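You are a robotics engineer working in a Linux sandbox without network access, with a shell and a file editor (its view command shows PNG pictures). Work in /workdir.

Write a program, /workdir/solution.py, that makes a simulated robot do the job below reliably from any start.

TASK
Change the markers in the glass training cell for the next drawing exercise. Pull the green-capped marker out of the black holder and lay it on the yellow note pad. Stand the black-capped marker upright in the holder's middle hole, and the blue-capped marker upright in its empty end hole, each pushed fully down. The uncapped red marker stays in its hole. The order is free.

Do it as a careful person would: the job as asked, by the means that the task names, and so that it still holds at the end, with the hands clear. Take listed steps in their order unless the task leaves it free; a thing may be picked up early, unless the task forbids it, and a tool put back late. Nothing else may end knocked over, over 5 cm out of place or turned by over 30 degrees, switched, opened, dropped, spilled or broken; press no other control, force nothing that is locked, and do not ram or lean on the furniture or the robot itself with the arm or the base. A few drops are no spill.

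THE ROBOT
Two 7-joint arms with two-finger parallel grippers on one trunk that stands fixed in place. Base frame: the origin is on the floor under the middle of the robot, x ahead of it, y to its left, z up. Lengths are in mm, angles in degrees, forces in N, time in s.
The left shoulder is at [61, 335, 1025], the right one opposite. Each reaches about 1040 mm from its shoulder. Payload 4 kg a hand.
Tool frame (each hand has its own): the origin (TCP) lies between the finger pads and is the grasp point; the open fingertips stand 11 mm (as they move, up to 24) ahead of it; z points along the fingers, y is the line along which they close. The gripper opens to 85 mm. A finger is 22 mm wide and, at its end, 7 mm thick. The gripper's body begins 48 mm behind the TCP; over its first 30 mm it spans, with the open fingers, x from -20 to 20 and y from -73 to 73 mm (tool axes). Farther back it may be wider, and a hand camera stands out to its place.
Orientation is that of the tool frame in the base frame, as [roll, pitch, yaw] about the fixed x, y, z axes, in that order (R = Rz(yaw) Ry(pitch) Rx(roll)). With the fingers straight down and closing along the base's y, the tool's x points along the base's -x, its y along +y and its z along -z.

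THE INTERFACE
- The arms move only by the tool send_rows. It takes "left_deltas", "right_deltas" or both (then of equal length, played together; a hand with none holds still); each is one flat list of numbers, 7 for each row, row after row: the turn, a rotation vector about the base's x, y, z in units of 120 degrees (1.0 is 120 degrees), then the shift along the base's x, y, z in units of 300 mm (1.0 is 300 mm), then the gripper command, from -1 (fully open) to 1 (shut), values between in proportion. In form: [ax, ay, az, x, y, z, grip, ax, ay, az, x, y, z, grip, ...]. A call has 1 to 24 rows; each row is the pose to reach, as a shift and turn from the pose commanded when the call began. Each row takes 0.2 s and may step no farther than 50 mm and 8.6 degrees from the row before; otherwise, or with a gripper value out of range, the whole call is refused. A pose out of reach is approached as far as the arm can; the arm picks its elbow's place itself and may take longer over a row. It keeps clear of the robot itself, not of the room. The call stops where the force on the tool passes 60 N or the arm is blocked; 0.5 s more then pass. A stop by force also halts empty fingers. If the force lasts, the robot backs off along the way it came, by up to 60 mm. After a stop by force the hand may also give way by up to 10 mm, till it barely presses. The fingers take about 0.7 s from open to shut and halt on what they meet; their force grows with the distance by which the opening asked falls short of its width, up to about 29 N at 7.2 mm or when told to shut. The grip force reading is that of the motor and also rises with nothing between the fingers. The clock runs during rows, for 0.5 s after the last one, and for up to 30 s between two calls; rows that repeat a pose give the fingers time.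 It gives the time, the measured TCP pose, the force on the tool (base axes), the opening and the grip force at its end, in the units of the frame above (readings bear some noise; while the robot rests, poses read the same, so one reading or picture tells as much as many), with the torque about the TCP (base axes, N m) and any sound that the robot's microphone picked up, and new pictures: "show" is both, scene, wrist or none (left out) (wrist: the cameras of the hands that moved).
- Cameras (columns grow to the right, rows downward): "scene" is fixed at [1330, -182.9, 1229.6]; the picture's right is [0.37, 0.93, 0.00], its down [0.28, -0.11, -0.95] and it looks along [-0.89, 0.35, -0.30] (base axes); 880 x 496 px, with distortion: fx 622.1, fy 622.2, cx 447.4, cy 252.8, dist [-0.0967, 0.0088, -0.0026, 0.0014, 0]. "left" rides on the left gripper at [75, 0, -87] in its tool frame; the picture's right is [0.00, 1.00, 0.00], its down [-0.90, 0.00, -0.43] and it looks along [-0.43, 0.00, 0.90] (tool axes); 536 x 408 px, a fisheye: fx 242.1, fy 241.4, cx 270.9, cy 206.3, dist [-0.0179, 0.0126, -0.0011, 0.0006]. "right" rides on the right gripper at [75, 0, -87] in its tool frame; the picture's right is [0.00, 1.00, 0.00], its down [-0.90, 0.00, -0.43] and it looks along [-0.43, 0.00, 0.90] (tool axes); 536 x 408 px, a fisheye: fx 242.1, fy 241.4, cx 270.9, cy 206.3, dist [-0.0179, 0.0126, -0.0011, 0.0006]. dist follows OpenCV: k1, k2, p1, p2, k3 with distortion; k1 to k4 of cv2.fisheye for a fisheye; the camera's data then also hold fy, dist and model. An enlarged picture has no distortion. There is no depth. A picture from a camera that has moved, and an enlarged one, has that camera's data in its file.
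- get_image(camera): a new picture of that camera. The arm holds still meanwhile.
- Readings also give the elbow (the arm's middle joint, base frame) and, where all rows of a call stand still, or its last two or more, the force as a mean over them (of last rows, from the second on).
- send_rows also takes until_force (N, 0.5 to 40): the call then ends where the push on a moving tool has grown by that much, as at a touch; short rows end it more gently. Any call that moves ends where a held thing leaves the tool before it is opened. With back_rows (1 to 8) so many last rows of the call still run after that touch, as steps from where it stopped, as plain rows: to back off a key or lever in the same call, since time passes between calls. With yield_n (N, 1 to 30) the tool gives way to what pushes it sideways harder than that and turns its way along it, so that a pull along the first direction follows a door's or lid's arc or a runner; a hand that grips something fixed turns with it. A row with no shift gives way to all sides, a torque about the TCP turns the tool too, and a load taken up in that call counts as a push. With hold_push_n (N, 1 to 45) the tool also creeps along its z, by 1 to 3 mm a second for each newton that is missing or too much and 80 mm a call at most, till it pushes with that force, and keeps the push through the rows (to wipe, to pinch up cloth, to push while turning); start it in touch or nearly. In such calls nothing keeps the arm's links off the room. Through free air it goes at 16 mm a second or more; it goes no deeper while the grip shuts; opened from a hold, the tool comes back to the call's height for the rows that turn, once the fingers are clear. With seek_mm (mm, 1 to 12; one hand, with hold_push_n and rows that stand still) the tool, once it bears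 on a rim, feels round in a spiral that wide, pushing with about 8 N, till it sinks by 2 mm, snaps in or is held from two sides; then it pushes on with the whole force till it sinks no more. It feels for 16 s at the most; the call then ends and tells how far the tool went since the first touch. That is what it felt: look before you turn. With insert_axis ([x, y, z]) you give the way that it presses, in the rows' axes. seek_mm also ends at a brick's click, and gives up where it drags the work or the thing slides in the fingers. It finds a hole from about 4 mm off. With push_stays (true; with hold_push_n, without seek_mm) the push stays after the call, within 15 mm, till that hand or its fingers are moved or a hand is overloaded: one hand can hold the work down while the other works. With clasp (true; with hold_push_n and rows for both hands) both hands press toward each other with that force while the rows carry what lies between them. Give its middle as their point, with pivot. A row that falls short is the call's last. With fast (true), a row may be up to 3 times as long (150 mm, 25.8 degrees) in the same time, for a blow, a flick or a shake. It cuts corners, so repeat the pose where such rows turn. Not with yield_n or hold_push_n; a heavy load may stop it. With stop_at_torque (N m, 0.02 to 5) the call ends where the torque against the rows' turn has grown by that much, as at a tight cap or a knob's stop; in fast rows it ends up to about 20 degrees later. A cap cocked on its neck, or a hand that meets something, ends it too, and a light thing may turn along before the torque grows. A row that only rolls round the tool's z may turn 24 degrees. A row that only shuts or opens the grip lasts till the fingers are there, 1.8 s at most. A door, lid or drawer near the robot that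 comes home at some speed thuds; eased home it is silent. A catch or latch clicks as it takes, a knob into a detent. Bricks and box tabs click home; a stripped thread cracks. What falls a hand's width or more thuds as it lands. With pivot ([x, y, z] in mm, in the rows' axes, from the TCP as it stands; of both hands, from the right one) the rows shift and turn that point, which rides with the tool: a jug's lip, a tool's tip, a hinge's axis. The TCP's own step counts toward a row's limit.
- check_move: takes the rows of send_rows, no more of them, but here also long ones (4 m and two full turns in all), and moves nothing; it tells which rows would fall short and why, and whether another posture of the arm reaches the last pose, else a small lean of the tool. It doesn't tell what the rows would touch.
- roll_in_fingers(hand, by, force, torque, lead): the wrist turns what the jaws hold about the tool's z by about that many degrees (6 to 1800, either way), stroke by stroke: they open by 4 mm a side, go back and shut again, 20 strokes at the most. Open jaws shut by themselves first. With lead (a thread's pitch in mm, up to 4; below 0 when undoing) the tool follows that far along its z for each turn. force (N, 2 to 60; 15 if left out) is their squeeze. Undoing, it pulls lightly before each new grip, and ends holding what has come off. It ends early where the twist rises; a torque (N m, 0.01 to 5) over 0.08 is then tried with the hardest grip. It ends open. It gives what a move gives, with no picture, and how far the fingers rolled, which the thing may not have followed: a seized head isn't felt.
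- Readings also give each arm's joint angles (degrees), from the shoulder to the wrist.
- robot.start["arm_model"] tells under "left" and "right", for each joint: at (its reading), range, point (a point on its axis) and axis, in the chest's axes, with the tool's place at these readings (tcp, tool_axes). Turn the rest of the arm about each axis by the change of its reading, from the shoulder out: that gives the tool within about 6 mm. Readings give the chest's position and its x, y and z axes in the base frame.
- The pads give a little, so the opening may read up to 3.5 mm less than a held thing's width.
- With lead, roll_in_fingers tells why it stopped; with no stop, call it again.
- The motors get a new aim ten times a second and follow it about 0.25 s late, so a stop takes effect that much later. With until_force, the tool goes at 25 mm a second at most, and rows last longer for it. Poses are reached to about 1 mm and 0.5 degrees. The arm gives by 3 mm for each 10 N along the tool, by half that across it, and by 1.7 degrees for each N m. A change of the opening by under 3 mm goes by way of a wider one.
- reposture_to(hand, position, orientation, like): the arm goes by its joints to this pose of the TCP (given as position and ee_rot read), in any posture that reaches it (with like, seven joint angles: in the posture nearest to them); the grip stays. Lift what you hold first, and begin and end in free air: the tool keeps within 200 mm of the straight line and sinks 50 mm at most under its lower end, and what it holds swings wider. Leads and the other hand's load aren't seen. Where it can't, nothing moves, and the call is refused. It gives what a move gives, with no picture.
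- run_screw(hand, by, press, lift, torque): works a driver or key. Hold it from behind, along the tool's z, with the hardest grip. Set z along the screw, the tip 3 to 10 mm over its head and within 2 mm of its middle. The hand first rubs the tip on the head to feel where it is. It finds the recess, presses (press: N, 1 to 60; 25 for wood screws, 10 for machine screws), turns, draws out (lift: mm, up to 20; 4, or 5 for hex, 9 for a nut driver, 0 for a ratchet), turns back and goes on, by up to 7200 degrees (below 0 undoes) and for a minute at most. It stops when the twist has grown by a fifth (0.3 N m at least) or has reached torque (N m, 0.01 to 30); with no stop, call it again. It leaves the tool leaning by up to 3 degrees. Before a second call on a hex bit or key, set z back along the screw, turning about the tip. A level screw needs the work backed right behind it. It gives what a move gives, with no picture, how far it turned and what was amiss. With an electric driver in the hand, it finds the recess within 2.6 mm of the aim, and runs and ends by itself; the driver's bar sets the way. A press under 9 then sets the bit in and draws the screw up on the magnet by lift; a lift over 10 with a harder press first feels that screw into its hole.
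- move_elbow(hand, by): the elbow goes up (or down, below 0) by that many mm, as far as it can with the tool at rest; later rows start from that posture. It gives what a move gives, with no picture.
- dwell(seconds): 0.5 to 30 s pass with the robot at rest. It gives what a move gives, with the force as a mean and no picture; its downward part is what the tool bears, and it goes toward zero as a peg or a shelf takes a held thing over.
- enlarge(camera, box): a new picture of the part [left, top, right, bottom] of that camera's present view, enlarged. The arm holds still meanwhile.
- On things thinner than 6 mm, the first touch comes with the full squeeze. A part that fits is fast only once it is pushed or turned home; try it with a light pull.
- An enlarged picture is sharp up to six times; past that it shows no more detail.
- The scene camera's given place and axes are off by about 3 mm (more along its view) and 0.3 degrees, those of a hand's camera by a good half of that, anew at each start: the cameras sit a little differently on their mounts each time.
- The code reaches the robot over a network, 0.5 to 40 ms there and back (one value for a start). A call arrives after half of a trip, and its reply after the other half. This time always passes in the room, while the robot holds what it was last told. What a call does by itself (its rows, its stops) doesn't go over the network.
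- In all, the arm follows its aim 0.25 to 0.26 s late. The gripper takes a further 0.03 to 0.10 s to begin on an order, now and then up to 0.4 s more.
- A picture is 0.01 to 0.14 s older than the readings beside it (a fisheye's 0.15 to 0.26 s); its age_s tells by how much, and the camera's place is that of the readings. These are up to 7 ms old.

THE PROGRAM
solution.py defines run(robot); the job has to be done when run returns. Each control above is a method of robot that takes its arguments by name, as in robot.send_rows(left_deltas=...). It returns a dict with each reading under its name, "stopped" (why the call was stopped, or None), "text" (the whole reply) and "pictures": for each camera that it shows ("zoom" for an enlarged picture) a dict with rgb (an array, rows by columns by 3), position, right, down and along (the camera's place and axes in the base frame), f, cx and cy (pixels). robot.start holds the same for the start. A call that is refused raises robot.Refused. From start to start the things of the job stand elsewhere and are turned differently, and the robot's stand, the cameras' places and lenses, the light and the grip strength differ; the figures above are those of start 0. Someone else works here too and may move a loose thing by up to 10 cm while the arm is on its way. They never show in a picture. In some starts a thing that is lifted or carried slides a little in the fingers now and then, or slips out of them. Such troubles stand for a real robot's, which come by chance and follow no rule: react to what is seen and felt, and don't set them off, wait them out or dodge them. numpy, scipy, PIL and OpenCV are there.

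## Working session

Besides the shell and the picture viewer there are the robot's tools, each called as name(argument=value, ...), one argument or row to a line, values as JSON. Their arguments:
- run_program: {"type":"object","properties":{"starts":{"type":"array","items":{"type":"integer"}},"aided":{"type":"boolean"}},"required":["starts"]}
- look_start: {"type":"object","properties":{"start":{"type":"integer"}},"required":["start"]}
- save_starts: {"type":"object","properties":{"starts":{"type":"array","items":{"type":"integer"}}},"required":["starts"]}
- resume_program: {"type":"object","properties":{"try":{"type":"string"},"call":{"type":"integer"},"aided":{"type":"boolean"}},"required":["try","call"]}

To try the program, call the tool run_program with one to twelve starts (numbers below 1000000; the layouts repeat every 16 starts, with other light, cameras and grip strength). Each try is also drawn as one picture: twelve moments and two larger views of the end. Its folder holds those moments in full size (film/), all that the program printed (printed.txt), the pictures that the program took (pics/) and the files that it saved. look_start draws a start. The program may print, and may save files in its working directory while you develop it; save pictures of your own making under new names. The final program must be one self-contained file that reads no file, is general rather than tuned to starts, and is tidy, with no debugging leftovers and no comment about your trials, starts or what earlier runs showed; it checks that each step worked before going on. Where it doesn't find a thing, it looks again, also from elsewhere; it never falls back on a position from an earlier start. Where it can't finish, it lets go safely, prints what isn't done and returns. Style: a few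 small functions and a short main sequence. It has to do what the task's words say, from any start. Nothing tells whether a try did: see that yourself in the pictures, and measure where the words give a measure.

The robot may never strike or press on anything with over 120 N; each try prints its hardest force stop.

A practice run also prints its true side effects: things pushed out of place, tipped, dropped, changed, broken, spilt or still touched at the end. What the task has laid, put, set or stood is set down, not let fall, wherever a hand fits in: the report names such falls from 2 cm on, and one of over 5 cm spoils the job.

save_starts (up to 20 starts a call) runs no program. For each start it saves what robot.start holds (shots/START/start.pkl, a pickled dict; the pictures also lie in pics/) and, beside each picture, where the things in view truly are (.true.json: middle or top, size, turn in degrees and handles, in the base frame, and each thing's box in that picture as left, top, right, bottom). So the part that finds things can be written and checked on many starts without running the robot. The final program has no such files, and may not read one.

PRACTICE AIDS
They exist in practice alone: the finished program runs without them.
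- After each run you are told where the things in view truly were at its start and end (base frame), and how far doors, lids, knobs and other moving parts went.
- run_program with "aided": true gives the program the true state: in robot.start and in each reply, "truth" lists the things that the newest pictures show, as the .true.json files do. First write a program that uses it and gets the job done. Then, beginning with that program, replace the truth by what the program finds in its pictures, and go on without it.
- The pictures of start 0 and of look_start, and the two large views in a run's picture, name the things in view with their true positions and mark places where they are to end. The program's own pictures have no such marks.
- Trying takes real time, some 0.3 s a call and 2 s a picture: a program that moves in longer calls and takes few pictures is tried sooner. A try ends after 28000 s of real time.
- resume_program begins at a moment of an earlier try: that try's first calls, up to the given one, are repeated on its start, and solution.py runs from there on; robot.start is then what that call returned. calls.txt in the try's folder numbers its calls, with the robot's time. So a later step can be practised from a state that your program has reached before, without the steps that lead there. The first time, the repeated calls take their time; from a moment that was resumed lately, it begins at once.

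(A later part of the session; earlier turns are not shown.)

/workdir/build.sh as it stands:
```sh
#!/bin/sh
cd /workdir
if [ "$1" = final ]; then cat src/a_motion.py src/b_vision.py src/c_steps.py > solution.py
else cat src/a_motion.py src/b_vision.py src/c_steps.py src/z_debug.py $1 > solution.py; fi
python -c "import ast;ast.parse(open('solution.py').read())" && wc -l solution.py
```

```bash
cd /workdir && cat src/b_vision.py
```

```text
# ---------------------------------------------------------------- seeing

def project(picture, points):
    """Pixel columns and rows of points, and whether the camera's own hand leaves them in view."""
    axes = np.array([picture["right"], picture["down"], picture["along"]])
    x, y, z = np.moveaxis((points - picture["position"]) @ axes.T, -1, 0)
    r, k = np.hypot(x, y) + 1e-6, picture.get("dist", np.zeros(4))
    angle = np.arctan2(r, z)
    if picture.get("model") == "fisheye":
        scale = angle * np.polyval([*k[3::-1], 1], angle ** 2) / r
    else:
        slope = np.tan(np.minimum(angle, 1.2))
        scale = slope * np.polyval([k[1], k[0], 1], slope ** 2) / r
    free = (picture.get("model") != "fisheye") | (y < 0.09 * z) | ((np.abs(x) < 0.09 * z) & (y < 0.62 * z))
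    return picture["f"] * scale * x + picture["cx"], picture.get("fy", picture["f"]) * scale * y + picture["cy"], free


def tint(picture, colour):
    """A map of the picture that is about 1 on the colour and 0 on white."""
    rgb = picture["rgb"].astype(np.float32)
    rgb = rgb / rgb[rgb.min(2) >= np.percentile(rgb.min(2), 85)].mean(0) + 0.03
    (r, g, b), least, most = np.moveaxis(rgb, 2, 0), rgb.min(2), rgb.max(2)
    return {"white": np.minimum(least, 1) ** 2,
            "dark": -np.log(most) / 1.5,
            "black": np.maximum(-np.log(most) / 1.5 - 1.3 * (most - least) / (most + 0.1), 0),
            "blue": np.maximum(1.6 * (b - np.maximum(r, g)) / (b + 0.1), 0),
            "green": np.maximum(1.6 * np.minimum(g - r, 3 * (g - b)) / (g + 0.1), 0),
            "red": 1.6 * (r - np.maximum(g, b)) / (r + 0.1),
            "yellow": 3 * (g - b - np.abs(r - g)) / (g + 0.1),
            "paper": 4 * (np.minimum(r, g) - b) / (g + 0.1) * np.clip(4 * (g - 0.35), 0, 1)}[colour]


def sample(picture, plane, points, anywhere=False):
    """The map's values at points of the room; nan where they are out of view."""
    column, row, free = project(picture, points)
    return np.where(free | anywhere, map_coordinates(plane, [row, column], order=1, cval=np.nan), np.nan)


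def overlay(plan, near, far, half, yaw, filled=True):
    """At each place of a plan, its mean over a turned rectangle, or along the three nearer sides of it."""
    reach = int(np.hypot(max(far, -near), half)) + 3
    corners = carry(frame(reach, reach, 0, yaw), [[far, half, 0], [near, half, 0], [near, -half, 0], [far, -half, 0]])
    shape, stencil = [np.int32(16 * corners[:, :2])], np.zeros((2 * reach + 1,) * 2, np.uint8)
    if filled:
        cv2.fillPoly(stencil, shape, 255, cv2.LINE_AA, 4)
    else:
        cv2.polylines(stencil, shape, False, 255, 1, cv2.LINE_AA, 4)
    return cv2.filter2D(plan, -1, stencil / stencil.sum())


def find_cell(pictures):
    """The cell's frame (middle of its front rail, x inward), from its white floor and the rails' yellow strips."""
    x, y = np.meshgrid(np.arange(100, 1400, 5), np.arange(-1100, 1100, 5))
    yellow, white = ([np.nan_to_num(sample(p, tint(p, colour), np.dstack([x, y, 0 * x + FLOOR + 4]), True))
                      for p in pictures] for colour in ("yellow", "white"))
    strips = np.mean([cv2.morphologyEx(m, cv2.MORPH_TOPHAT, np.ones((4, 4))).clip(0, 0.6) for m in yellow], 0)
    found = []
    for yaw in np.arange(-75, 76, 1.5):
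        scores = overlay(strips, 0, 70, 66, yaw, filled=False) * overlay(np.mean(white, 0), 0, 70, 66, yaw)
        found.append((scores.max(), x.flat[scores.argmax()], y.flat[scores.argmax()], yaw))
    score, x, y, yaw = max(found)
    return frame(x, y, FLOOR, yaw) if score > 0.04 else None


def find_pad(pictures, cell):
    """The pad's frame. Glare may bleach its paper, so its binding, its shaded sides and its plain face count too."""
    x, y = np.meshgrid(np.arange(-90, 450, 3), np.arange(-390, 390, 3))
    points, bulge, lines = carry(cell, np.dstack([x, y, 0 * x + PAD_TOP])), 0, 0
    for picture in pictures:
        paper, dark = (sample(picture, tint(picture, colour), points) for colour in ("paper", "dark"))
        slope = np.nan_to_num(np.gradient(cv2.GaussianBlur(paper, (5, 5), 1)))
        slope /= np.hypot(np.hypot(*slope), 0.04)
        bulge -= np.gradient(slope[0], axis=0) + np.gradient(slope[1], axis=1)      # sums to the edges around an area
        lines += np.tanh(10 * cv2.morphologyEx(np.nan_to_num(dark), cv2.MORPH_TOPHAT, np.ones((4, 4))))
    scores = np.array([13.5 * overlay(bulge, -33.3, 33.3, 22.2, yaw) + 1.3 * overlay(bulge, 28.7, 33.3, 22.2, yaw)
                       + 0.5 * overlay(lines, -34.3, 34.3, 23.2, yaw, filled=False)
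                       - 2 * overlay(lines, -31, 26, 20, yaw) for yaw in range(0, 360, 3)])
    scores[:, (x < 30) | (x > 330) | (np.abs(y) > 250)] = 0
    turn, *at = np.unravel_index(scores.argmax(), scores.shape)
    x, y, elsewhere = x[tuple(at)], y[tuple(at)], np.hypot(x - x[tuple(at)], y - y[tuple(at)]) > 30
    return cell @ frame(x, y, PAD_TOP, 3 * turn) if scores.max() - scores[:, elsewhere].max() > 0.4 else None


def edges(points, across):
    """Pairs of points just inside and just outside of an outline."""
    points, across = np.broadcast_arrays(np.array(points, float), np.array(across, float))
    return np.stack([points - across, points + across], 1)


def marker_edges(gap, standing=False):
    """The edges of a marker's coloured parts, with z toward the camera."""
    rings = [(CAP, -1, CAP_RADIUS), (BAND[1], 1, RADIUS), (BAND[0], -1, RADIUS)] + [(PLUG, 1, RADIUS)] * (not standing)
    flanks = [(x, CAP_RADIUS) for x in range(106, 140, 8)] + [(np.mean(BAND), RADIUS)] + [(9, 5)] * (not standing)
    arc = (-0.6, -0.2, 0.2, 0.6)
    return np.concatenate(
        [edges([[x, r * np.sin(a), r * np.cos(a)] for a in arc], [gap * sign, 0, 0]) for x, sign, r in rings]
        + [edges([[x, side * r, 0] for x, r in flanks], [0, side * gap, 0]) for side in (-1, 1)])


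def box_edges(size, gap):
    """The upper and lower edges of a box that stands on the origin."""
    outline = [(t, s, 0, s) for t in np.linspace(-0.85, 0.85, 7) for s in (-1, 1)]
    outline += [(s, t, s, 0) for t in np.linspace(-0.75, 0.75, 4) for s in (-1, 1)]
    return np.concatenate([edges([[x * size[0] / 2, y * size[1] / 2, z] for x, y, _, _ in outline],
                                 [[gap * u, gap * v, gap * w] for _, _, u, v in outline])
                           for z, w in ((0, -1), (size[2], 1))])


def ring_edges(radius, gap):
    around = np.array([[np.cos(a), np.sin(a), 0] for a in np.arange(24) * np.pi / 12])
    return edges(radius * around, gap * around)


def matcher(picture, colour, pairs):
    """A function that tells, up to 1, how well edges of that colour fit at given frames."""
    plane = tint(picture, colour)

    def match(T):
        seen = sample(picture, plane, carry(T, pairs.reshape(-1, 3)))
        return np.nansum(np.tanh(2 * (seen[:, ::2] - seen[:, 1::2])), 1) / len(pairs)
    return match


def fit(match, place, seeds, spread, least):
    """The frame place(*values) that matches best, searched for around the seeds; None if it scores under least."""
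    seeds = np.array(seeds, float).reshape(-1, len(spread))
    if not len(seeds):
        return None
    for k in range(14):
        scores = np.concatenate([match(place(*part.T)) for part in np.array_split(seeds, len(seeds) // 4000 + 1)])
        best = seeds[np.argsort(-scores)[:25]]
        scatter = rng.normal(size=(500, len(spread))) * spread * 0.78 ** k
        seeds = np.r_[best, best[rng.integers(len(best), size=500)] + scatter]
    return place(*best[0]) if scores.max() > least else None


def grid(*ranges):
    return np.mgrid[ranges].reshape(len(ranges), -1).T


def seeds_of(picture, colour, cell, height, step):
    """Places in the cell at that height that show the colour, each with every yaw."""
    spots = grid(np.s_[-20:420:step], np.s_[-330:330:step], np.s_[height:height + 1])
    spots = spots[sample(picture, tint(picture, colour), carry(cell, spots)) > 0.3, :2]
    return np.c_[np.repeat(spots, 60, 0), np.tile(np.arange(0, 360, 6), len(spots))]


def find_holder(picture, cell):
    """The holder's frame: a black box with the red marker standing in it."""
    body = matcher(picture, "dark", box_edges(HOLDER, 2))
    red = matcher(picture, "red", np.array([[[HOLE_X["red"], 0, z], [HOLE_X["red"] + x, y, z]] for z in (123, 140, 148)
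                                            for x, y in ((10, 0), (-10, 0), (0, 10), (0, -10))]))
    return fit(lambda T: 1.6 * body(T) + 0.3 * red(T),
               lambda x, y, yaw: cell @ frame(x, y, 0, yaw) @ frame(-HOLE_X["red"]),
               seeds_of(picture, "red", cell, 123, 3), (4, 4, 4), 0.72)


def over_pad(pad, points, margin=0.0):
    return (np.abs(carry(inv(pad), points)[..., :2]) < PAD[:2] / 2 - margin).all(-1)


def find_lying(picture, colour, cell, pad, least):
    """The frame of the marker of that colour where it lies on the floor or on the pad."""
    def place(x, y, yaw):
        T = cell @ frame(x, y, RADIUS, yaw) @ frame(-120)
        return T if pad is None else up(T, PAD_TOP * over_pad(pad, carry(T, [[GRIP_AT, 0, 0]]))[..., 0])
    seeds = seeds_of(picture, colour, cell, RADIUS, 3.5)
    return fit(matcher(picture, colour, marker_edges(2.7)), place, seeds, (3, 3, 3), least)


def find_standing(picture, colour, holder):
    """The frame of the marker of that colour if it stands in one of the holes, where it may lean a little."""
    holes = carry(holder, [[HOLE_X[name], 0, HOLDER[2]] for name in ("end", "middle")])
    away = holes - picture["position"]
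    upright = frame(*holes.T, np.degrees(np.arctan2(away[:, 1], away[:, 0])), -90)
    parts = matcher(picture, colour, np.r_[marker_edges(1.3, True), marker_edges(2.7, True)])

    def match(T):
        astray = np.linalg.norm(carry(T, [[HOLE_DEPTH, 0, 0]]) - holes, axis=-1).min(1)
        return parts(T) - (astray / 35) ** 2 - 2 * (1 - T[:, 2, 0])

    def place(k, y, z, yaw, pitch):
        return upright[np.int32(k)] @ frame(0, y, z, yaw, pitch) @ frame(-HOLE_DEPTH)
    seeds = grid(np.s_[0:2], *[np.s_[-9:10:3]] * 2, *[np.s_[-12:13:2]] * 2)
    return fit(match, place, seeds, (0, 2, 2, 1.5, 1.5), 0.52)


def find_by_holder(pictures, colour, holder):
    """The frame of a marker that lies on or beside the holder or leans on its rim; it takes several views to tell."""
    def place(x, y, yaw, past, leans):
        """The marker's point that is so far past its middle rests at x, y, or leans on the rim next to that."""
        out = 2 * np.maximum(np.abs(x) / HOLDER[0], np.abs(y) / HOLDER[1]) + 1e-6
        pitch = -np.sign(past) * np.degrees(np.arcsin(HOLDER[2] / (LENGTH / 2 + np.abs(past)))) * leans
        rest = frame(*(x, y) / out ** leans, HOLDER[2] * np.maximum(out < 1, leans), yaw, pitch)
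        return holder @ rest @ frame(-LENGTH / 2 - past, 0, RADIUS)
    flat = grid(np.s_[-150:151:6], np.s_[-114:115:6], np.s_[0:360:6], np.s_[0:1], np.s_[0:1])
    leaning = grid(np.s_[-66:67:6], np.s_[-30:31:6], np.s_[0:360:6], np.s_[-70:71:4], np.s_[1:2])
    seeds = np.r_[flat, leaning[(np.abs(leaning[:, :2]) == (66, 30)).any(1)]]
    views = [matcher(picture, colour, marker_edges(2.7)) for picture in pictures]
    return fit(lambda T: np.mean([match(T) for match in views], 0), place, seeds, (3, 3, 4, 3, 0), 0.45)


def find_hole(picture, hole):
    """The frame of an empty hole near where it is expected."""
    return fit(matcher(picture, "dark", np.r_[ring_edges(7.5, 0.8), ring_edges(7.5, 2.5)]),
               lambda x, y: hole @ frame(x, y), grid(np.s_[-12:13:1.5], np.s_[-12:13:1.5]), (1, 1), 0.62)


def find_held(picture, colour, expected):
    """The frame of the marker in the fingers, where it may have slid lengthwise."""
    return fit(matcher(picture, colour, np.r_[marker_edges(1), marker_edges(2.5)]), lambda x, y: expected @ frame(x, y),
               grid(np.s_[-40:41:1], np.s_[-3:4:1]), (1, 0.5), 0.4)
```

```bash
cd /workdir && cat src/c_steps.py
```

```text
# ---------------------------------------------------------------- planning

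def grip_on(lean, along=GRIP_AT, yaw=0):
    """The tool's pose in a marker's frame, leaning toward its camera, with the fingertips just clear of a table."""
    a = np.radians(lean)
    return frame(along, 0, 24 * np.cos(a) + 11 * np.abs(np.sin(a)) + 1.5 - RADIUS, yaw, lean, 180)


def stands(marker):
    return marker[2, 0] > 0.93


def lies(marker):
    return carry(marker, ENDS)[:, 2].max() < FLOOR + 20


def hole_of(holder, name):
    return holder @ frame(HOLE_X[name], 0, HOLDER[2])


def turned(marker):
    """The frames of a marker with z toward each side from which the hand can come."""
    return marker @ frame(roll=np.arange(0, 360, 15) if stands(marker) else [0])


def goals(seen, name):
    """The frames in which a marker is in place on the pad or in a hole."""
    if name == "pad":
        return seen["pad"] @ frame(0, 0, RADIUS, [-30, -15, 0, 15, 30, 150, 165, 180, 195, 210]) @ frame(-LENGTH / 2)
    return turned(hole_of(seen["holder"], name) @ frame(z=-HOLE_DEPTH, pitch=-90))


def way(marker, grip):
    """The tool's poses for taking or leaving a marker: to look from, to pass open, at it, and lifted."""
    at = marker @ grip
    if stands(marker):
        return [up(marker @ frame(0, -40, 90) @ grip_on(25), 55), at @ frame(z=-70), at, up(at, 50)]
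    return [up(at, 90), up(at, 40), at, up(at, 90)]


def best_grip(rig, choices, *ends):
    """Of the grips (lean, along, yaw), the best that reaches a marker frame of each of the ends; None if none does."""
    grips, cost = grip_on(*choices.T), np.abs(choices - (20, GRIP_AT, 0)) @ (0.33, 0.3, 0.1)
    cost += sum(TOUCH / 2 * (grips == grip).all((1, 2)) for grip in rig.missed)
    for markers in ends:
        ways = [way(marker, grip) for grip in grips for marker in markers]
        cost += rig.postures(ways, 1600 // len(ways) + 4)[0].reshape(len(grips), -1).min(1)
    return grips[cost.argmin()] if cost.min() < TOUCH else None


def choose_grip(rig, marker, places):
    """A grip on the marker, or None, and whether it also serves at one of the places."""
    grip = best_grip(rig, MIDDLE_GRIPS, turned(marker), places)
    return (best_grip(rig, ALL_GRIPS, turned(marker)), False) if grip is None else (grip, True)


def room_around(rig, markers):
    """How far points along each of the marker frames are from the things and from the cell's sides."""
    around = cell_boxes(rig.cell)[1:] + thing_boxes(rig.seen) + [(rig.cell, (-99, -355, 0), (0, 355, 9))]
    return box_gaps(around, carry(markers, SPINE))


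def free_spots(rig):
    """Clear places on the floor where the held marker can be laid and the main arm can then grip it well."""
    spots = grid(np.s_[70:260:45], np.s_[-200:201:40], np.s_[RADIUS:RADIUS + 1], np.s_[0:360:30])
    spots = rig.cell @ frame(*spots.T) @ frame(-GRIP_AT)
    spots = spots[room_around(rig, spots).min(1) > 30]
    costs = 0
    for side, grip in ((rig.main, grip_on(20)), (rig.side, inv(rig.held))):
        rig.use(side)
        costs = np.minimum(costs, TOUCH / 2) + rig.postures([way(spot, grip) for spot in spots], 6)[0].min(1)
    return spots[costs < costs.min() + 8]


def ranked_strokes(rig, marker):
    """The strokes that move nothing else, first those that gain the marker most room and reach."""
    x, y, dx, dy = STROKES.T
    lever, share = (x - 70) / 55, np.linspace(0, 1, 8)[:, None]
    ends = marker @ frame(70 + 0.8 * dx, dy * (0.8 - 0.37 * np.abs(lever)), 0, 0.35 * lever * dy) @ frame(-70)
    tips = (marker @ frame(x + dx * share, y + dy * share))[..., :3, 3]
    room, far = room_around(rig, ends), np.linalg.norm((ends @ frame(70))[:, :3, 3] - rig.shoulder(), axis=1)
    solid = thing_boxes({name: T for name, T in rig.seen.items() if name != "pad"})
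    safe = ~over_pad(rig.seen["pad"], tips, -15).any(0) | ((y != 0) & over_pad(rig.seen["pad"], tips[0], 10))
    safe &= (y == 0) | (box_gaps(solid, tips).min(0) > 18)
    safe &= room.min(1) > min(15, room_around(rig, marker).min() - 6)
    cost = rng.normal(0.7 * np.maximum(far, 700) - room.clip(0, 90).mean(1), 4)
    return STROKES[safe][np.argsort(cost[safe])]


def best_stroke(rig, marker):
    """Ways of the shut hand, an edge of its tip square to the marker, for the best stroke; and if that is on top."""
    roll, lean, spin, aside = grid(np.s_[-30:31:15], np.s_[-45:46:15], np.s_[0:360:90], np.s_[-5:6:5]).T
    hands = frame(roll=roll) @ frame(0, aside, RADIUS, 0, lean) @ frame(yaw=spin, roll=180) @ frame(z=-24)
    for x, y, dx, dy in ranked_strokes(rig, marker):
        starts, stops = marker @ frame(x, y) @ hands, marker @ frame(x + dx, y + dy) @ hands
        ways = np.stack([up(starts, 90), starts, stops, up(stops, 90)], 1)
        costs = rig.postures(ways, 6)[0].min(1) + 3 * np.abs(roll) + 3 * np.abs(aside) + 20 * (spin % 180 == 0)
        if costs.min() < TOUCH:
            return ways[np.argsort(costs)[:4]], y == 0
    raise Trouble("the marker is out of the hand's reach")


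def in_place(seen, colour):
    if not {"holder", "pad", colour} <= set(seen):
        return False
    if JOBS[colour] == "pad":
        return lies(seen[colour]) and over_pad(seen["pad"], carry(seen[colour], ENDS), 3).all()
    miss = seen[colour] @ frame(HOLE_DEPTH) - hole_of(seen["holder"], JOBS[colour])
    return stands(seen[colour]) and np.linalg.norm(miss[:3, 3]) < 18


# ---------------------------------------------------------------- the steps

def locate_cell(robot):
    """The cell's frame; where the first pictures don't show it, the hands rise and tilt up for others."""
    cell = find_cell(robot.start["pictures"].values())
    for _ in range(3):
        if cell is not None:
            break
        rows = [value for k in (1, 2, 3) for value in (0, -0.03 * k, 0, 0, 0, 0.03 * k, -1)]
        robot.send_rows(left_deltas=rows, right_deltas=rows)
        cell = find_cell([robot.get_image(camera=name)["pictures"][name] for name in ("scene", "left", "right")])
    return cell


def park(rig):
    side = 1 if rig.side == "left" else -1
    rig.travel([[frame(220, side * y, 1150, yaw, 0, 180)] for y in (200, 280, 360) for yaw in (150, 180, 210)])


def change_to(rig, side):
    """Go on with that arm, the other one being parked first."""
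    if side != rig.side:
        rig.attempt(park, rig)
        rig.use(side)
        rig.fingers(AJAR)


def find_marker(picture, colour, seen, cell, least=0.64):
    marker = find_standing(picture, colour, seen["holder"]) if "holder" in seen else None
    return find_lying(picture, colour, cell, seen.get("pad"), least) if marker is None else marker


def in_doubt(seen):
    """The markers that are missing, or that seem to lie so near the holder that they may be leaning on it."""
    holder = thing_boxes({name: T for name, T in seen.items() if name == "holder"})
    return [c for c in JOBS if c not in seen or lies(seen[c]) and box_gaps(holder, carry(seen[c], SPINE)).min() < 15]


def survey(rig):
    """Find the holder, the pad and the markers afresh, from further viewpoints while any is missing or in doubt."""
    seen, pictures = {}, []
    for view in VIEWS:
        rig.attempt(rig.travel, [[rig.cell @ frame(*view, yaw, -15, 180)] for yaw in (0, -10, 10)])
        pictures = (pictures or [rig.look("scene")]) + [rig.look()]
        for name in ("holder", "pad", *JOBS):
            if name not in seen:
                found = (find_holder(pictures[-1], rig.cell) if name == "holder" else
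                         find_pad(pictures, rig.cell) if name == "pad" else
                         find_marker(pictures[-1], name, seen, rig.cell))
                if found is not None:
                    seen[name] = found
        if {"holder", "pad"} <= set(seen) and not in_doubt(seen):
            break
    for colour in in_doubt(seen) if "holder" in seen else []:
        if (found := find_by_holder(pictures[1:], colour, seen["holder"])) is not None:
            seen[colour] = found
    rig.seen = dict(seen, red=goals(seen, "red")[0]) if "holder" in seen else seen


def look_closely(rig, colour, marker):
    """The marker's frame as seen from close by, where a part of it may be out of view."""
    found = find_marker(rig.look(), colour, rig.seen, rig.cell, least=0.45)
    if found is None or np.linalg.norm(carry(found - marker, ENDS), axis=1).max() > 25:
        raise Trouble(f"the {colour} marker is not where it was")
    return max(found @ frame(roll=np.arange(360)), key=lambda T: T[:3, 2] @ marker[:3, 2])


def take(rig, colour, grip):
    """Grip the marker and lift it."""
    rig.missed.append(grip)
    markers = turned(rig.seen[colour])
    marker = markers[rig.travel([way(marker, grip) for marker in markers])]
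    if lies(marker):
        at = look_closely(rig, colour, marker) @ grip
        rig.move(up(at, 18))
        rig.move(up(at, -10), 1.2, touch=2)
        blocked = rig.aim[2, 3] > at[2, 3] + 10
        rig.move(up(rig.aim, 2))
    else:
        _, near, at, _ = way((look_closely(rig, colour, marker) if stands(marker) else marker) @ frame(z=-3), grip)
        rig.move(near)
        blocked = rig.move(at, 4, touch=5)
    if not blocked:
        rig.fingers(SHUT)
    if not rig.holds():
        raise Trouble(f"the fingers did not get hold of the {colour} marker")
    rig.held, rig.colour, rig.missed = inv(grip), colour, []
    del rig.seen[colour]
    if stands(marker):
        rig.move(up(rig.aim, 40), 3)
    rig.move(up(rig.aim, 20 if stands(marker) else 90))


def release(rig):
    marker = rig.seen[rig.colour] = rig.aim @ rig.held
    rig.fingers(AJAR)
    rig.move(rig.aim @ frame(z=-70) if stands(marker) else up(rig.aim, 90), 8)


def lay(rig, places):
    """Set the held marker down flat at one of the places."""
    at = places[rig.travel([way(place, inv(rig.held)) for place in places])] @ inv(rig.held)
    rig.move(up(at, 18))
    if not rig.move(up(at, -12), 1.2, touch=2):
        raise Trouble("the marker met no surface")
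    release(rig)


def insert(rig, name):
    """Stand the held marker in the hole, feeling for the opening, and push it fully down."""
    places, expected = goals(rig.seen, name), hole_of(rig.seen["holder"], name)
    place = places[rig.travel([way(place, inv(rig.held)) for place in places])]
    picture, held = rig.look(), rig.pose() @ rig.held
    hole, marker = find_hole(picture, expected), find_held(picture, rig.colour, held)
    if hole is None:
        raise Trouble(f"the {name} hole is not open where it was")
    if marker is None or np.linalg.norm((marker - held)[:3, 3]) > 13:
        raise Trouble("the marker has slid in the fingers")
    askew = (inv(held) @ marker)[1, 3]      # the marker is midway between the fingers, so this is the camera's error
    place, height = frame(*(hole - expected)[:3, 3]) @ place @ frame(y=-askew), HOLE_DEPTH + 18
    for sideways, back in PECKS:
        at = place @ frame(0, sideways, back) @ inv(rig.held)
        rig.move(up(at, height), 10)
        if not rig.move(up(at, HOLE_DEPTH - 12), 1, touch=3):
            break
        rig.move(up(rig.aim, 6), 3)
        height = (rig.aim - at)[2, 3]
    else:
        raise Trouble(f"the marker does not enter the {name} hole")
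    if not rig.move(up(at, -14), 1.3, touch=8) or (rig.aim - at)[2, 3] > 9:
        raise Trouble(f"the marker does not go fully down in the {name} hole")
    release(rig)


def nudge(rig, colour):
    """Draw or push a lying marker that the fingers can't grip toward open floor, with the shut fingertips."""
    rig.missed = []
    rig.fingers(SHUT)
    ways, on_top = best_stroke(rig, rig.seen.pop(colour))
    _, start, stop, _ = ways[rig.travel(ways)]
    if rig.move(up(start, 15), 4, touch=5):
        raise Trouble(f"something is in the way to the {colour} marker")
    rig.move(up(start, -16), 1.5, touch=2)
    if on_top:
        rig.move(stop @ inv(start) @ rig.aim, 5, hold_push_n=4, insert_axis=[0, 0, -1])
        rig.aim = rig.pose()
    else:
        rig.move(up(rig.aim, 2.5))
        rig.move(stop @ inv(start) @ rig.aim, 4, touch=8)
    rig.move(up(rig.aim, 90), 8)
    rig.fingers(AJAR)


def transfer(rig, colour):
    """Bring the marker to its goal (True), or, where no one grip serves both ends, to a better place on the floor."""
    marker, places = rig.seen[colour], goals(rig.seen, JOBS[colour])
    grip, direct = choose_grip(rig, marker, places)
    if grip is None:
        change_to(rig, rig.other())
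        grip, direct = choose_grip(rig, marker, places)
    if not stands(marker) and (grip is None or len(rig.missed) > 1):
        change_to(rig, rig.nearer(marker @ frame(GRIP_AT)))
        nudge(rig, colour)
        return False
    if grip is None:
        raise Trouble(f"no grip reaches the {colour} marker")
    take(rig, colour, grip)
    if direct and stands(places[0]):
        insert(rig, JOBS[colour])
    else:
        lay(rig, places if direct else free_spots(rig))
    return direct


def let_go(rig):
    """Get the hand clear and empty after a trouble; a marker still in it is set down on the floor."""
    if not rig.holds():
        rig.fingers(AJAR)
    if rig.aim[2, 3] < FLOOR + 160:
        rig.attempt(rig.move, up(rig.aim, 55), 6)
    for _ in range(3):
        if rig.holds():
            rig.attempt(lay, rig, free_spots(rig))
    if rig.holds():
        rig.attempt(rig.move, up(rig.aim, FLOOR - rig.aim[2, 3]), 3, 3)
    rig.fingers(AJAR)


def run(robot):
    cell = locate_cell(robot)
    if cell is None:
        return print("Not done: the cell was not found, so no marker was moved.")
    rig = Rig(robot, cell)
    tries, placed = dict.fromkeys(JOBS, 20), {}
    while True:
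        change_to(rig, rig.main)
        survey(rig)
        left = [colour for colour in JOBS if not (placed.get(colour) and in_place(rig.seen, colour))]
        colour = next((c for c in left if tries[c] and {"holder", "pad", c} <= set(rig.seen)), None)
        if colour is None:
            break
        tries[colour] -= 1
        placed[colour] = rig.attempt(transfer, rig, colour)
        if placed[colour] is None:
            let_go(rig)
    rig.attempt(park, rig)
    print(f"Not done: the {' and the '.join(left)} marker." if left else "Done.")
```

```bash
cd /workdir && cat src/y_stress.py && echo ------- && cat src/z_debug.py && echo ------ && cat lg.sh && ls runs | tail -20
```

```text
# ================================================================ practice harness: random drops while carrying
_plain = Spy.__getattr__


def _dropping(self, name):
    call = _plain(self, name)

    def wrapped(**k):
        r = call(**k)
        rig = DBG.get('rig')
        luck = DBG.setdefault('luck', np.random.default_rng(int(self.start['pictures']['scene']['rgb'].sum())))
        chance = 0
        if rig is not None and rig.held is not None and name in ('reposture_to', 'send_rows') and not r['stopped'] and 'until_force' not in k:
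            T = frame(*r[rig.side + '_position'], *r[rig.side + '_ee_rot'][::-1]) @ rig.held
            near = box_gaps(thing_boxes({'holder': rig.seen['holder']}), carry(T, [[70, 0, 0]]) * (1, 1, 0) + (0, 0, 870))[0]
            chance = (0.05 if near < 5 else 0.35 if near < 70 else 0.06) * (T[2, 3] > 900)
        if luck.random() < chance and DBG.setdefault('drops', 0) < 6:
            DBG['drops'] += 1
            v = luck.normal(size=3) * 0.02
            print('DROP at', np.array(r[rig.side + '_position']))
            _plain(self, 'send_rows')(**{rig.side + '_deltas': [0, 0, 0, *v, 0.6, 0, 0, 0, *(2 * v), 0.6, 0, 0, 0, *(3 * v), 0.6]})
            r = _plain(self, 'send_rows')(**{rig.side + '_deltas': [0, 0, 0, 0, 0, 0, 1] * 3})
            r['stopped'] = 'harness'
        return r
    return wrapped


Spy.__getattr__ = _dropping
-------


# ================================================================ debug layer (development builds only)
import inspect, pickle, time
np.set_printoptions(precision=1, suppress=True, linewidth=220)
import collections
SHOTS, DBG, TROUBLES = [], {}, collections.Counter()
_print = print


def print(*a):
    with open('log.txt', 'a') as f:
        _print(*a, file=f)
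    if str(a[0]).startswith('Trouble'):
        TROUBLES[str(a[1])[:60]] += 1
    elif str(a[0]).startswith(('Not done', 'Done', 'cpu', 'MOVED', 'SLID', 'VERDICT')):
        _print(*a)

_SKIP = {'_where', 'call', 'note', 'wrapped', 'run', '_run', '<module>', '<lambda>', '_run_code', '_run_module_as_main', 'attempt', 'follow'}


def _where():
    return '/'.join(f.function for f in inspect.stack(0)[::-1] if f.function not in _SKIP)


def _true(truth, colour):
    for t in truth or []:
        if t['name'] == colour + ' marker':
            caps = np.array([c['centre'] for c in truth if c['name'] == 'marker cap'] or [[0, 0, 0]])
            d = caps - t['centre']
            d = d[np.argmin(abs(np.linalg.norm(d, axis=1) - 56))]
            if abs(np.linalg.norm(d) - 56) < 3:
                d = d / np.linalg.norm(d)
                return np.array([t['centre'] - 66 * d, t['centre'] + 74 * d])


LAST = {}


def _watch(r, rig):
    for t in r.get('truth') or []:
        n = t['name']
        if n in ('green marker', 'black marker', 'blue marker', 'red marker', 'note pad', 'black marker holder', 'practice block', 'peg board'):
            v = np.array(t['centre'], float)
            busy = rig is not None and rig.colour and n.startswith(rig.colour + ' marker') and 'holder' not in n and (rig.grip == SHUT or DBG['n'] - DBG.get('shut', -9) < 3)
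            if n in LAST and not busy and np.abs(v - LAST[n][0]).max() > 6:
                print('MOVED', n, LAST[n][0], v, f"#{LAST[n][1]}-{DBG['n']}")
            LAST[n] = v, DBG['n']
            if (e := _true(r['truth'], n.split()[0])) is not None and n.endswith('marker'):
                LAST[n + ' ends'] = e
    if rig is not None and rig.grip == SHUT:
        DBG['shut'] = DBG['n']


class Spy:
    def __init__(self, robot):
        self._r, self.start, self.Refused = robot, robot.start, robot.Refused
        DBG['truth'], DBG['n'] = robot.start.get('truth'), 0

    def __getattr__(self, name):
        def call(**k):
            try:
                r = getattr(self._r, name)(**k)
            except self.Refused as e:
                print('Trouble:', 'REFUSED ' + str(e)[:40], np.int32(k.get('like', [0])), np.int32(k.get('position', [0])))
                raise
            DBG['n'] += 1
            rig = DBG.get('rig')
            DBG['truth'] = r.get('truth')
            _watch(r, rig)
            if rig is None:
                return r
            s = rig.side
            if name in ('get_image', 'enlarge'):
                pic = list(r['pictures'].values())[0]
                SHOTS.append(dict(tag=_where(), pic=pic, tool=rig.pose(), truth=r.get('truth'), held=rig.held, seen=dict(rig.seen),
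                                  cell=rig.cell, q=rig.read('joint angles'), colour=getattr(rig, 'colour', None)))
                pickle.dump(SHOTS, open('shots.pkl', 'wb'))
                print(f"#{DBG['n']} SHOT {len(SHOTS) - 1} {_where()}", [(t['name'][:9], t['centre']) for t in r.get('truth') or [] if t['name'] in ('green marker', 'black marker', 'blue marker', 'note pad', 'black marker holder') and 'centre' in t])
            elif name != 'dwell':
                T = frame(*r[s + '_position'], *r[s + '_ee_rot'][::-1])
                extra = ''
                if rig.held is not None and (ends := _true(r.get('truth'), rig.colour)) is not None:
                    extra = f"inhand {carry(inv(T @ DBG.get('held0', rig.held)), ends).ravel() - [0, 0, 0, 140, 0, 0]}"
                    if _where().endswith('insert/move') and (h := [t for t in r['truth'] if t['name'] == 'black marker holder']):
                        H = frame(*h[0]['centre'][:2], FLOOR, h[0]['yaw'] + 179.6)
                        extra += f" tail-hole {carry(inv(hole_of(H, JOBS[rig.colour])), ends[:1])[0]}"
                print(f"#{DBG['n']} t{r['clock']:.0f} {_where()} p{np.array(r[s + '_position'])} F{np.array(r[s + '_contact_force'])} w{r[s + '_grip_width']} {'q%s' % np.int32(r[s + '_joint angles']) if name == 'reposture_to' else ''} {extra} {(r['stopped'] or '')[:150]}",
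                      r['text'][r['text'].find('sound'):][:80] if 'sound' in r['text'] else '')
            return r
        return call


def _wrap(name, after):
    inner = globals()[name]

    def wrapped(*a, **k):
        out = inner(*a, **k)
        after(out, *a, **k)
        return out
    globals()[name] = wrapped


def _marker_log(kind):
    def after(T, picture, colour, *a):
        ends = _true(DBG.get('truth'), colour)
        if T is not None or kind != 'standing':
            print('    ', kind, colour, f"score {DBG['score']:.2f}", None if T is None else carry(T, [[0, 0, 0], [140, 0, 0]]).ravel(),
                  '' if T is None or ends is None else f"ERR {(carry(T, [[0, 0, 0], [140, 0, 0]]) - ends).ravel()}",
                  f"vs grip {carry(inv(DBG['rig'].pose() @ DBG['held0']) @ T, [[0, 0, 0], [140, 0, 0]]).ravel() - [0, 0, 0, 140, 0, 0]}" if kind == 'held' and T is not None else '')
    return after


def _thing_log(kind):
    def after(T, *a):
        print('    ', kind, f"score {DBG['score']:.2f}", None if T is None else (T[:3, 3], round(np.degrees(np.arctan2(T[1, 0], T[0, 0])), 1)))
    return after


_fit = fit


def fit(match, place, seeds, spread, least):
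    T = _fit(match, place, seeds, spread, -9)
    DBG['score'] = 0 if T is None else match(T[None])[0]
    return T if DBG['score'] > least else None


for _k in ('lying', 'standing', 'held', 'by_holder'):
    _wrap('find_' + _k, _marker_log(_k))
for _k in ('holder', 'pad', 'hole'):
    _wrap('find_' + _k, _thing_log(_k))
_wrap('find_cell', lambda T, *a: print('cell', None if T is None else (T[:3, 3], np.degrees(np.arctan2(T[1, 0], T[0, 0])).round(1))))
_wrap('best_stroke', lambda out, rig, marker: print('STROKE', 'tip', (inv(marker) @ out[0][0][1] @ frame(z=24))[:2, 3], 'shift', (out[0][0][2] - out[0][0][1])[:2, 3], 'axis', out[0][0][1][:3, 2] * 100))
_take = take


def take(rig, colour, grip):
    DBG['held0'] = inv(grip)
    print('TAKE', colour, round(np.degrees(np.arcsin(-grip[2, 0]))), f"@{grip[0, 3]:.0f}{'r' if grip[1, 1] > 0 else ''}")
    return _take(rig, colour, grip)


_init = Rig.__init__


def _rig_init(self, *a):
    DBG['rig'] = self
    _init(self, *a)


Rig.__init__ = _rig_init
_run = run


def run(robot):
    _run(Spy(robot))
    if LAST:
        tilt = {c: np.degrees(np.arccos(np.clip(np.diff(LAST[c + ' marker ends'], axis=0)[0, 2] / 140, -1, 1))).round(1) for c in ('black', 'blue', 'red') if c + ' marker ends' in LAST}
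        print('VERDICT tilt', *[f'{c} {v}' for c, v in tilt.items()], 'green-pad', LAST['green marker'][0] - LAST['note pad'][0])
    print('cpu', round(time.process_time()), dict(TROUBLES))
------
#!/bin/sh
# lg.sh run : compact log
grep -v -e '/travel ' -e '^ *leans' runs/$1/log.txt | sed -e 's/stopped in row \([0-9]*\).*force on the tool changed.*/TOUCH \1/' -e 's/np.float64//' -e "s/SHOT \([0-9]*\) \([a-z_/]*\) .*/SHOT \1 \2/" -e 's/transfer\///' | cut -c1-190
026_start2007
026_start2008
026_start2009
026_start2010
026_start2011
027_start162
027_start168
027_start169
027_start171
028_start176
028_start177
028_start179
028_start186
029_start2009
030_start177
030_start193
030_start209
031_start177
031_start209
031_start225
```

```bash
cd /workdir && rm -f mode.txt && ./build.sh src/y_stress.py && ./build.sh final && cp solution.py old/final_032.py && awk 'length>120' solution.py | wc -l && python -m pyflakes solution.py 2>&1 | head; ./build.sh src/y_stress.py
```

```text
991 solution.py
800 solution.py
0
python3.13: No module named pyflakes
991 solution.py
```

run_program(
  starts=[240,243,246,249,251,253],
  aided=true,
)

```text
start 240: the program ran to its end; ended at 794 s after 454 calls; force stops 0; side effects: none; picture: runs/032_start240/film.png
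truly, at the start (base frame, mm): green marker middle [739.0, 281.0, 943.0], turned 180.0 degrees; note pad middle [695.0, -80.0, 850.0], turned 108.0 degrees; black marker middle [672.0, 255.0, 851.0], turned 159.0 degrees; black marker holder second hole top [778.0, 281.0, 877.0], turned -179.0 degrees; blue marker middle [766.0, 122.0, 851.0], turned -90.0 degrees; black marker holder third hole top [739.0, 281.0, 877.0], turned -179.0 degrees; cell door middle [251.0, 401.0, 1227.0], turned to 105.0 degrees (shut 0.0, open 110.0); marker cap middle [739.0, 281.0, 999.0], turned 180.0 degrees; marker cap middle [655.0, 202.0, 852.0], turned 159.0 degrees
truly, at the end (base frame, mm): green marker middle [701.0, -78.0, 859.0], turned -92.0 degrees; note pad middle [695.0, -80.0, 850.0], turned 108.0 degrees; black marker middle [779.0, 282.0, 943.0], turned 22.0 degrees; black marker holder second hole top [778.0, 281.0, 877.0], turned -179.0 degrees; blue marker middle [740.0, 282.0, 943.0], turned -113.0 degrees; black marker holder third hole top [739.0, 281.0, 877.0], turned -179.0 degrees; cell door middle [251.0, 401.0, 1227.0], turned to 105.0 degrees (shut 0.0, open 110.0); cell door handle middle [-15.0, 518.0, 1170.0], turned to 0.0 degrees (shut 0.0, open 90.0)
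truly, parts that move: cell door turns from 0 (shut) to 110 (open) degrees: 105 at the start, 105 to 105 on the way, 105 at the end; toy car wheel turns from 0 (shut) to 360 (open) degrees: 0 at the start, 0 to 0 on the way, 0 at the end; cell door handle turns from 0 (shut) to 90 (open) degrees: 0 at the start, 0 to 0 on the way, 0 at the end; toy car wheel turns from 0 (shut) to 360 (open) degrees: 0 at the start, 0 to 0 on the way, 0 at the end; toy car wheel turns from 0 (shut) to 360 (open) degrees: 0 at the start, 0 to 0 on the way, 0 at the end; controller main switch turns from 0 (shut) to 90 (open) degrees: 90 at the start, 90 to 90 on the way, 90 at the end
MOVED black marker [672. 255. 851.] [620. 269. 851.] #116-117
Done.
VERDICT tilt black 0.0 blue 0.0 green-pad [6. 2. 9.]
cpu 137 {'the marker slipped out of the fingers': 6}

start 243: the program ran to its end; ended at 732 s after 410 calls; force stops 0; side effects: marker green was dropped, not set down; picture: runs/032_start243/film.png
truly, at the start (base frame, mm): green marker middle [739.0, 381.0, 943.0], turned 180.0 degrees; note pad middle [667.0, 35.0, 850.0], turned 75.0 degrees; black marker middle [672.0, 355.0, 851.0], turned 159.0 degrees; black marker holder second hole top [778.0, 381.0, 877.0], turned -179.0 degrees; blue marker middle [766.0, 222.0, 851.0], turned -90.0 degrees; black marker holder third hole top [739.0, 381.0, 877.0], turned -179.0 degrees; cell door middle [251.0, 501.0, 1227.0], turned to 105.0 degrees (shut 0.0, open 110.0); marker cap middle [739.0, 381.0, 999.0], turned 180.0 degrees; marker cap middle [655.0, 302.0, 852.0], turned 159.0 degrees
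truly, at the end (base frame, mm): green marker middle [675.0, 33.0, 859.0], turned 107.0 degrees; note pad middle [667.0, 35.0, 850.0], turned 75.0 degrees; black marker middle [777.0, 380.0, 943.0], turned -27.0 degrees; black marker holder second hole top [778.0, 381.0, 877.0], turned -179.0 degrees; blue marker middle [739.0, 381.0, 943.0], turned 166.0 degrees; black marker holder third hole top [739.0, 381.0, 877.0], turned -179.0 degrees; cell door middle [251.0, 501.0, 1227.0], turned to 105.0 degrees (shut 0.0, open 110.0)
truly, parts that move: cell door turns from 0 (shut) to 110 (open) degrees: 105 at the start, 105 to 105 on the way, 105 at the end; toy car wheel turns from 0 (shut) to 360 (open) degrees: 0 at the start, 0 to 0 on the way, 0 at the end; toy car wheel turns from 0 (shut) to 360 (open) degrees: 0 at the start, 0 to 0 on the way, 0 at the end; toy car wheel turns from 0 (shut) to 360 (open) degrees: 0 at the start, 0 to 0 on the way, 0 at the end; controller main switch turns from 0 (shut) to 90 (open) degrees: 90 at the start, 90 to 90 on the way, 90 at the end; toy car wheel turns from 0 (shut) to 360 (open) degrees: 0 at the start, 0 to 0 on the way, 0 at the end
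MOVED blue marker [766. 222. 851.] [769. 190. 851.] #26-27
Done.
VERDICT tilt black 1.0 blue 0.0 green-pad [ 8. -2.  9.]
cpu 119 {'the marker slipped out of the fingers': 6}

start 246: the program ran to its end; ended at 600 s after 337 calls; force stops 0; side effects: none; picture: runs/032_start246/film.png
truly, at the start (base frame, mm): green marker middle [739.0, 281.0, 943.0], turned 180.0 degrees; note pad middle [655.0, -132.0, 850.0], turned -121.0 degrees; black marker middle [672.0, 255.0, 851.0], turned 159.0 degrees; black marker holder second hole top [778.0, 281.0, 877.0], turned -179.0 degrees; blue marker middle [766.0, 122.0, 851.0], turned -90.0 degrees; black marker holder third hole top [739.0, 281.0, 877.0], turned -179.0 degrees; cell door middle [251.0, 401.0, 1227.0], turned to 105.0 degrees (shut 0.0, open 110.0); cell door handle middle [-15.0, 518.0, 1170.0], turned to 0.0 degrees (shut 0.0, open 90.0)
truly, at the end (base frame, mm): green marker middle [649.0, -134.0, 859.0], turned -151.0 degrees; note pad middle [655.0, -132.0, 850.0], turned -121.0 degrees; black marker middle [785.0, 277.0, 943.0], turned -68.0 degrees; black marker holder second hole top [786.0, 277.0, 877.0], turned -175.0 degrees; blue marker middle [747.0, 273.0, 943.0], turned -115.0 degrees; black marker holder third hole top [747.0, 274.0, 877.0], turned -175.0 degrees; cell door middle [251.0, 401.0, 1227.0], turned to 105.0 degrees (shut 0.0, open 110.0); cell door handle middle [-15.0, 518.0, 1170.0], turned to 0.0 degrees (shut 0.0, open 90.0)
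truly, parts that move: cell door turns from 0 (shut) to 110 (open) degrees: 105 at the start, 105 to 105 on the way, 105 at the end; cell door handle turns from 0 (shut) to 90 (open) degrees: 0 at the start, 0 to 0 on the way, 0 at the end; toy car wheel turns from 0 (shut) to 360 (open) degrees: 0 at the start, 0 to 0 on the way, 0 at the end; controller main switch turns from 0 (shut) to 90 (open) degrees: 90 at the start, 90 to 90 on the way, 90 at the end; toy car wheel turns from 0 (shut) to 360 (open) degrees: 0 at the start, 0 to 0 on the way, 0 at the end; toy car wheel turns from 0 (shut) to 360 (open) degrees: 0 at the start, 0 to 0 on the way, 0 at the end
Done.
VERDICT tilt black 0.0 blue 0.0 green-pad [-6. -2.  9.]
cpu 92 {'the marker slipped out of the fingers': 6}

start 249: the program ran to its end; ended at 931 s after 554 calls; force stops 0; side effects: none; picture: runs/032_start249/film.png
truly, at the start (base frame, mm): green marker middle [739.0, 281.0, 943.0], turned 180.0 degrees; note pad middle [632.0, -90.0, 850.0], turned 103.0 degrees; black marker middle [672.0, 255.0, 851.0], turned 159.0 degrees; blue marker middle [766.0, 122.0, 851.0], turned -90.0 degrees; black marker holder third hole top [739.0, 281.0, 877.0], turned -179.0 degrees; cell door middle [251.0, 401.0, 1227.0], turned to 105.0 degrees (shut 0.0, open 110.0); marker cap middle [655.0, 202.0, 852.0], turned 159.0 degrees; cell door handle middle [-15.0, 518.0, 1170.0], turned to 0.0 degrees (shut 0.0, open 90.0)
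truly, at the end (base frame, mm): green marker middle [634.0, -91.0, 859.0], turned -72.0 degrees; note pad middle [632.0, -90.0, 850.0], turned 103.0 degrees; black marker middle [779.0, 282.0, 943.0], turned -159.0 degrees; black marker holder second hole top [778.0, 283.0, 877.0], turned -180.0 degrees; blue marker middle [740.0, 283.0, 943.0], turned -99.0 degrees; black marker holder third hole top [739.0, 283.0, 877.0], turned -180.0 degrees; cell door middle [251.0, 401.0, 1227.0], turned to 105.0 degrees (shut 0.0, open 110.0); cell door handle middle [-15.0, 518.0, 1170.0], turned to 0.0 degrees (shut 0.0, open 90.0)
truly, parts that move: cell door turns from 0 (shut) to 110 (open) degrees: 105 at the start, 105 to 105 on the way, 105 at the end; cell door handle turns from 0 (shut) to 90 (open) degrees: 0 at the start, 0 to 0 on the way, 0 at the end; toy car wheel turns from 0 (shut) to 360 (open) degrees: 0 at the start, 0 to 0 on the way, 0 at the end; toy car wheel turns from 0 (shut) to 360 (open) degrees: 0 at the start, 0 to 0 on the way, 0 at the end; toy car wheel turns from 0 (shut) to 360 (open) degrees: 0 at the start, 0 to 0 on the way, 0 at the end; controller main switch turns from 0 (shut) to 90 (open) degrees: 90 at the start, 90 to 90 on the way, 90 at the end; toy car wheel turns from 0 (shut) to 360 (open) degrees: 0 at the start, 0 to 0 on the way, 0 at the end
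Done.
VERDICT tilt black 0.0 blue 0.0 green-pad [ 2. -1.  9.]
cpu 158 {'the marker slipped out of the fingers': 9}

start 251: the program ran to its end; ended at 605 s after 322 calls; force stops 0; side effects: none; picture: runs/032_start251/film.png
truly, at the start (base frame, mm): green marker middle [739.0, 281.0, 943.0], turned 180.0 degrees; note pad middle [764.0, 19.0, 848.0], turned 90.0 degrees; black marker middle [672.0, 255.0, 851.0], turned 159.0 degrees; black marker holder second hole top [778.0, 281.0, 877.0], turned -179.0 degrees; blue marker middle [766.0, 122.0, 851.0], turned -90.0 degrees; black marker holder third hole top [739.0, 281.0, 877.0], turned -179.0 degrees; cell door middle [251.0, 401.0, 1227.0], turned to 105.0 degrees (shut 0.0, open 110.0); cell door handle middle [-15.0, 518.0, 1170.0], turned to 0.0 degrees (shut 0.0, open 90.0)
truly, at the end (base frame, mm): green marker middle [768.0, 14.0, 857.0], turned -91.0 degrees; note pad middle [764.0, 19.0, 848.0], turned 90.0 degrees; black marker middle [776.0, 280.0, 943.0], turned -155.0 degrees; black marker holder second hole top [778.0, 281.0, 877.0], turned -179.0 degrees; blue marker middle [738.0, 280.0, 943.0], turned -97.0 degrees; black marker holder third hole top [739.0, 281.0, 877.0], turned -179.0 degrees; cell door middle [251.0, 401.0, 1227.0], turned to 105.0 degrees (shut 0.0, open 110.0); cell door handle middle [-15.0, 518.0, 1170.0], turned to 0.0 degrees (shut 0.0, open 90.0)
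truly, parts that move: cell door turns from 0 (shut) to 110 (open) degrees: 105 at the start, 105 to 105 on the way, 105 at the end; cell door handle turns from 0 (shut) to 90 (open) degrees: 0 at the start, 0 to 0 on the way, 0 at the end; toy car wheel turns from 0 (shut) to 360 (open) degrees: 0 at the start, 0 to 0 on the way, 0 at the end; toy car wheel turns from 0 (shut) to 360 (open) degrees: 0 at the start, 0 to 0 on the way, 0 at the end; toy car wheel turns from 0 (shut) to 360 (open) degrees: 0 at the start, 0 to 0 on the way, 0 at the end; toy car wheel turns from 0 (shut) to 360 (open) degrees: 0 at the start, 0 to 0 on the way, 0 at the end; controller main switch turns from 0 (shut) to 90 (open) degrees: 90 at the start, 90 to 90 on the way, 90 at the end
Done.
VERDICT tilt black 0.0 blue 0.0 green-pad [ 4. -5.  9.]
cpu 87 {'the marker slipped out of the fingers': 6}

start 253: the program ran to its end; ended at 706 s after 389 calls; force stops 0; side effects: none; picture: runs/032_start253/film.png
truly, at the start (base frame, mm): green marker middle [739.0, 381.0, 943.0], turned 180.0 degrees; note pad middle [755.0, 18.0, 848.0], turned -161.0 degrees; black marker middle [672.0, 355.0, 851.0], turned 159.0 degrees; black marker holder second hole top [778.0, 381.0, 877.0], turned -179.0 degrees; blue marker middle [766.0, 222.0, 851.0], turned -90.0 degrees; black marker holder third hole top [739.0, 381.0, 877.0], turned -179.0 degrees; cell door middle [251.0, 501.0, 1227.0], turned to 105.0 degrees (shut 0.0, open 110.0); marker cap middle [739.0, 381.0, 999.0], turned 180.0 degrees; marker cap middle [655.0, 302.0, 852.0], turned 159.0 degrees
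truly, at the end (base frame, mm): green marker middle [752.0, 23.0, 857.0], turned -131.0 degrees; note pad middle [755.0, 18.0, 848.0], turned -161.0 degrees; black marker middle [777.0, 383.0, 943.0], turned -114.0 degrees; black marker holder second hole top [778.0, 381.0, 877.0], turned -179.0 degrees; blue marker middle [739.0, 382.0, 943.0], turned -147.0 degrees; black marker holder third hole top [739.0, 381.0, 877.0], turned -179.0 degrees; cell door middle [251.0, 501.0, 1227.0], turned to 105.0 degrees (shut 0.0, open 110.0)
truly, parts that move: cell door turns from 0 (shut) to 110 (open) degrees: 105 at the start, 105 to 105 on the way, 105 at the end; toy car wheel turns from 0 (shut) to 360 (open) degrees: 0 at the start, 0 to 0 on the way, 0 at the end; toy car wheel turns from 0 (shut) to 360 (open) degrees: 0 at the start, 0 to 0 on the way, 0 at the end; toy car wheel turns from 0 (shut) to 360 (open) degrees: 0 at the start, 0 to 0 on the way, 0 at the end; controller main switch turns from 0 (shut) to 90 (open) degrees: 90 at the start, 90 to 90 on the way, 90 at the end
Done.
VERDICT tilt black 0.0 blue 0.0 green-pad [-3.  5.  9.]
cpu 111 {'the marker slipped out of the fingers': 10}
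```

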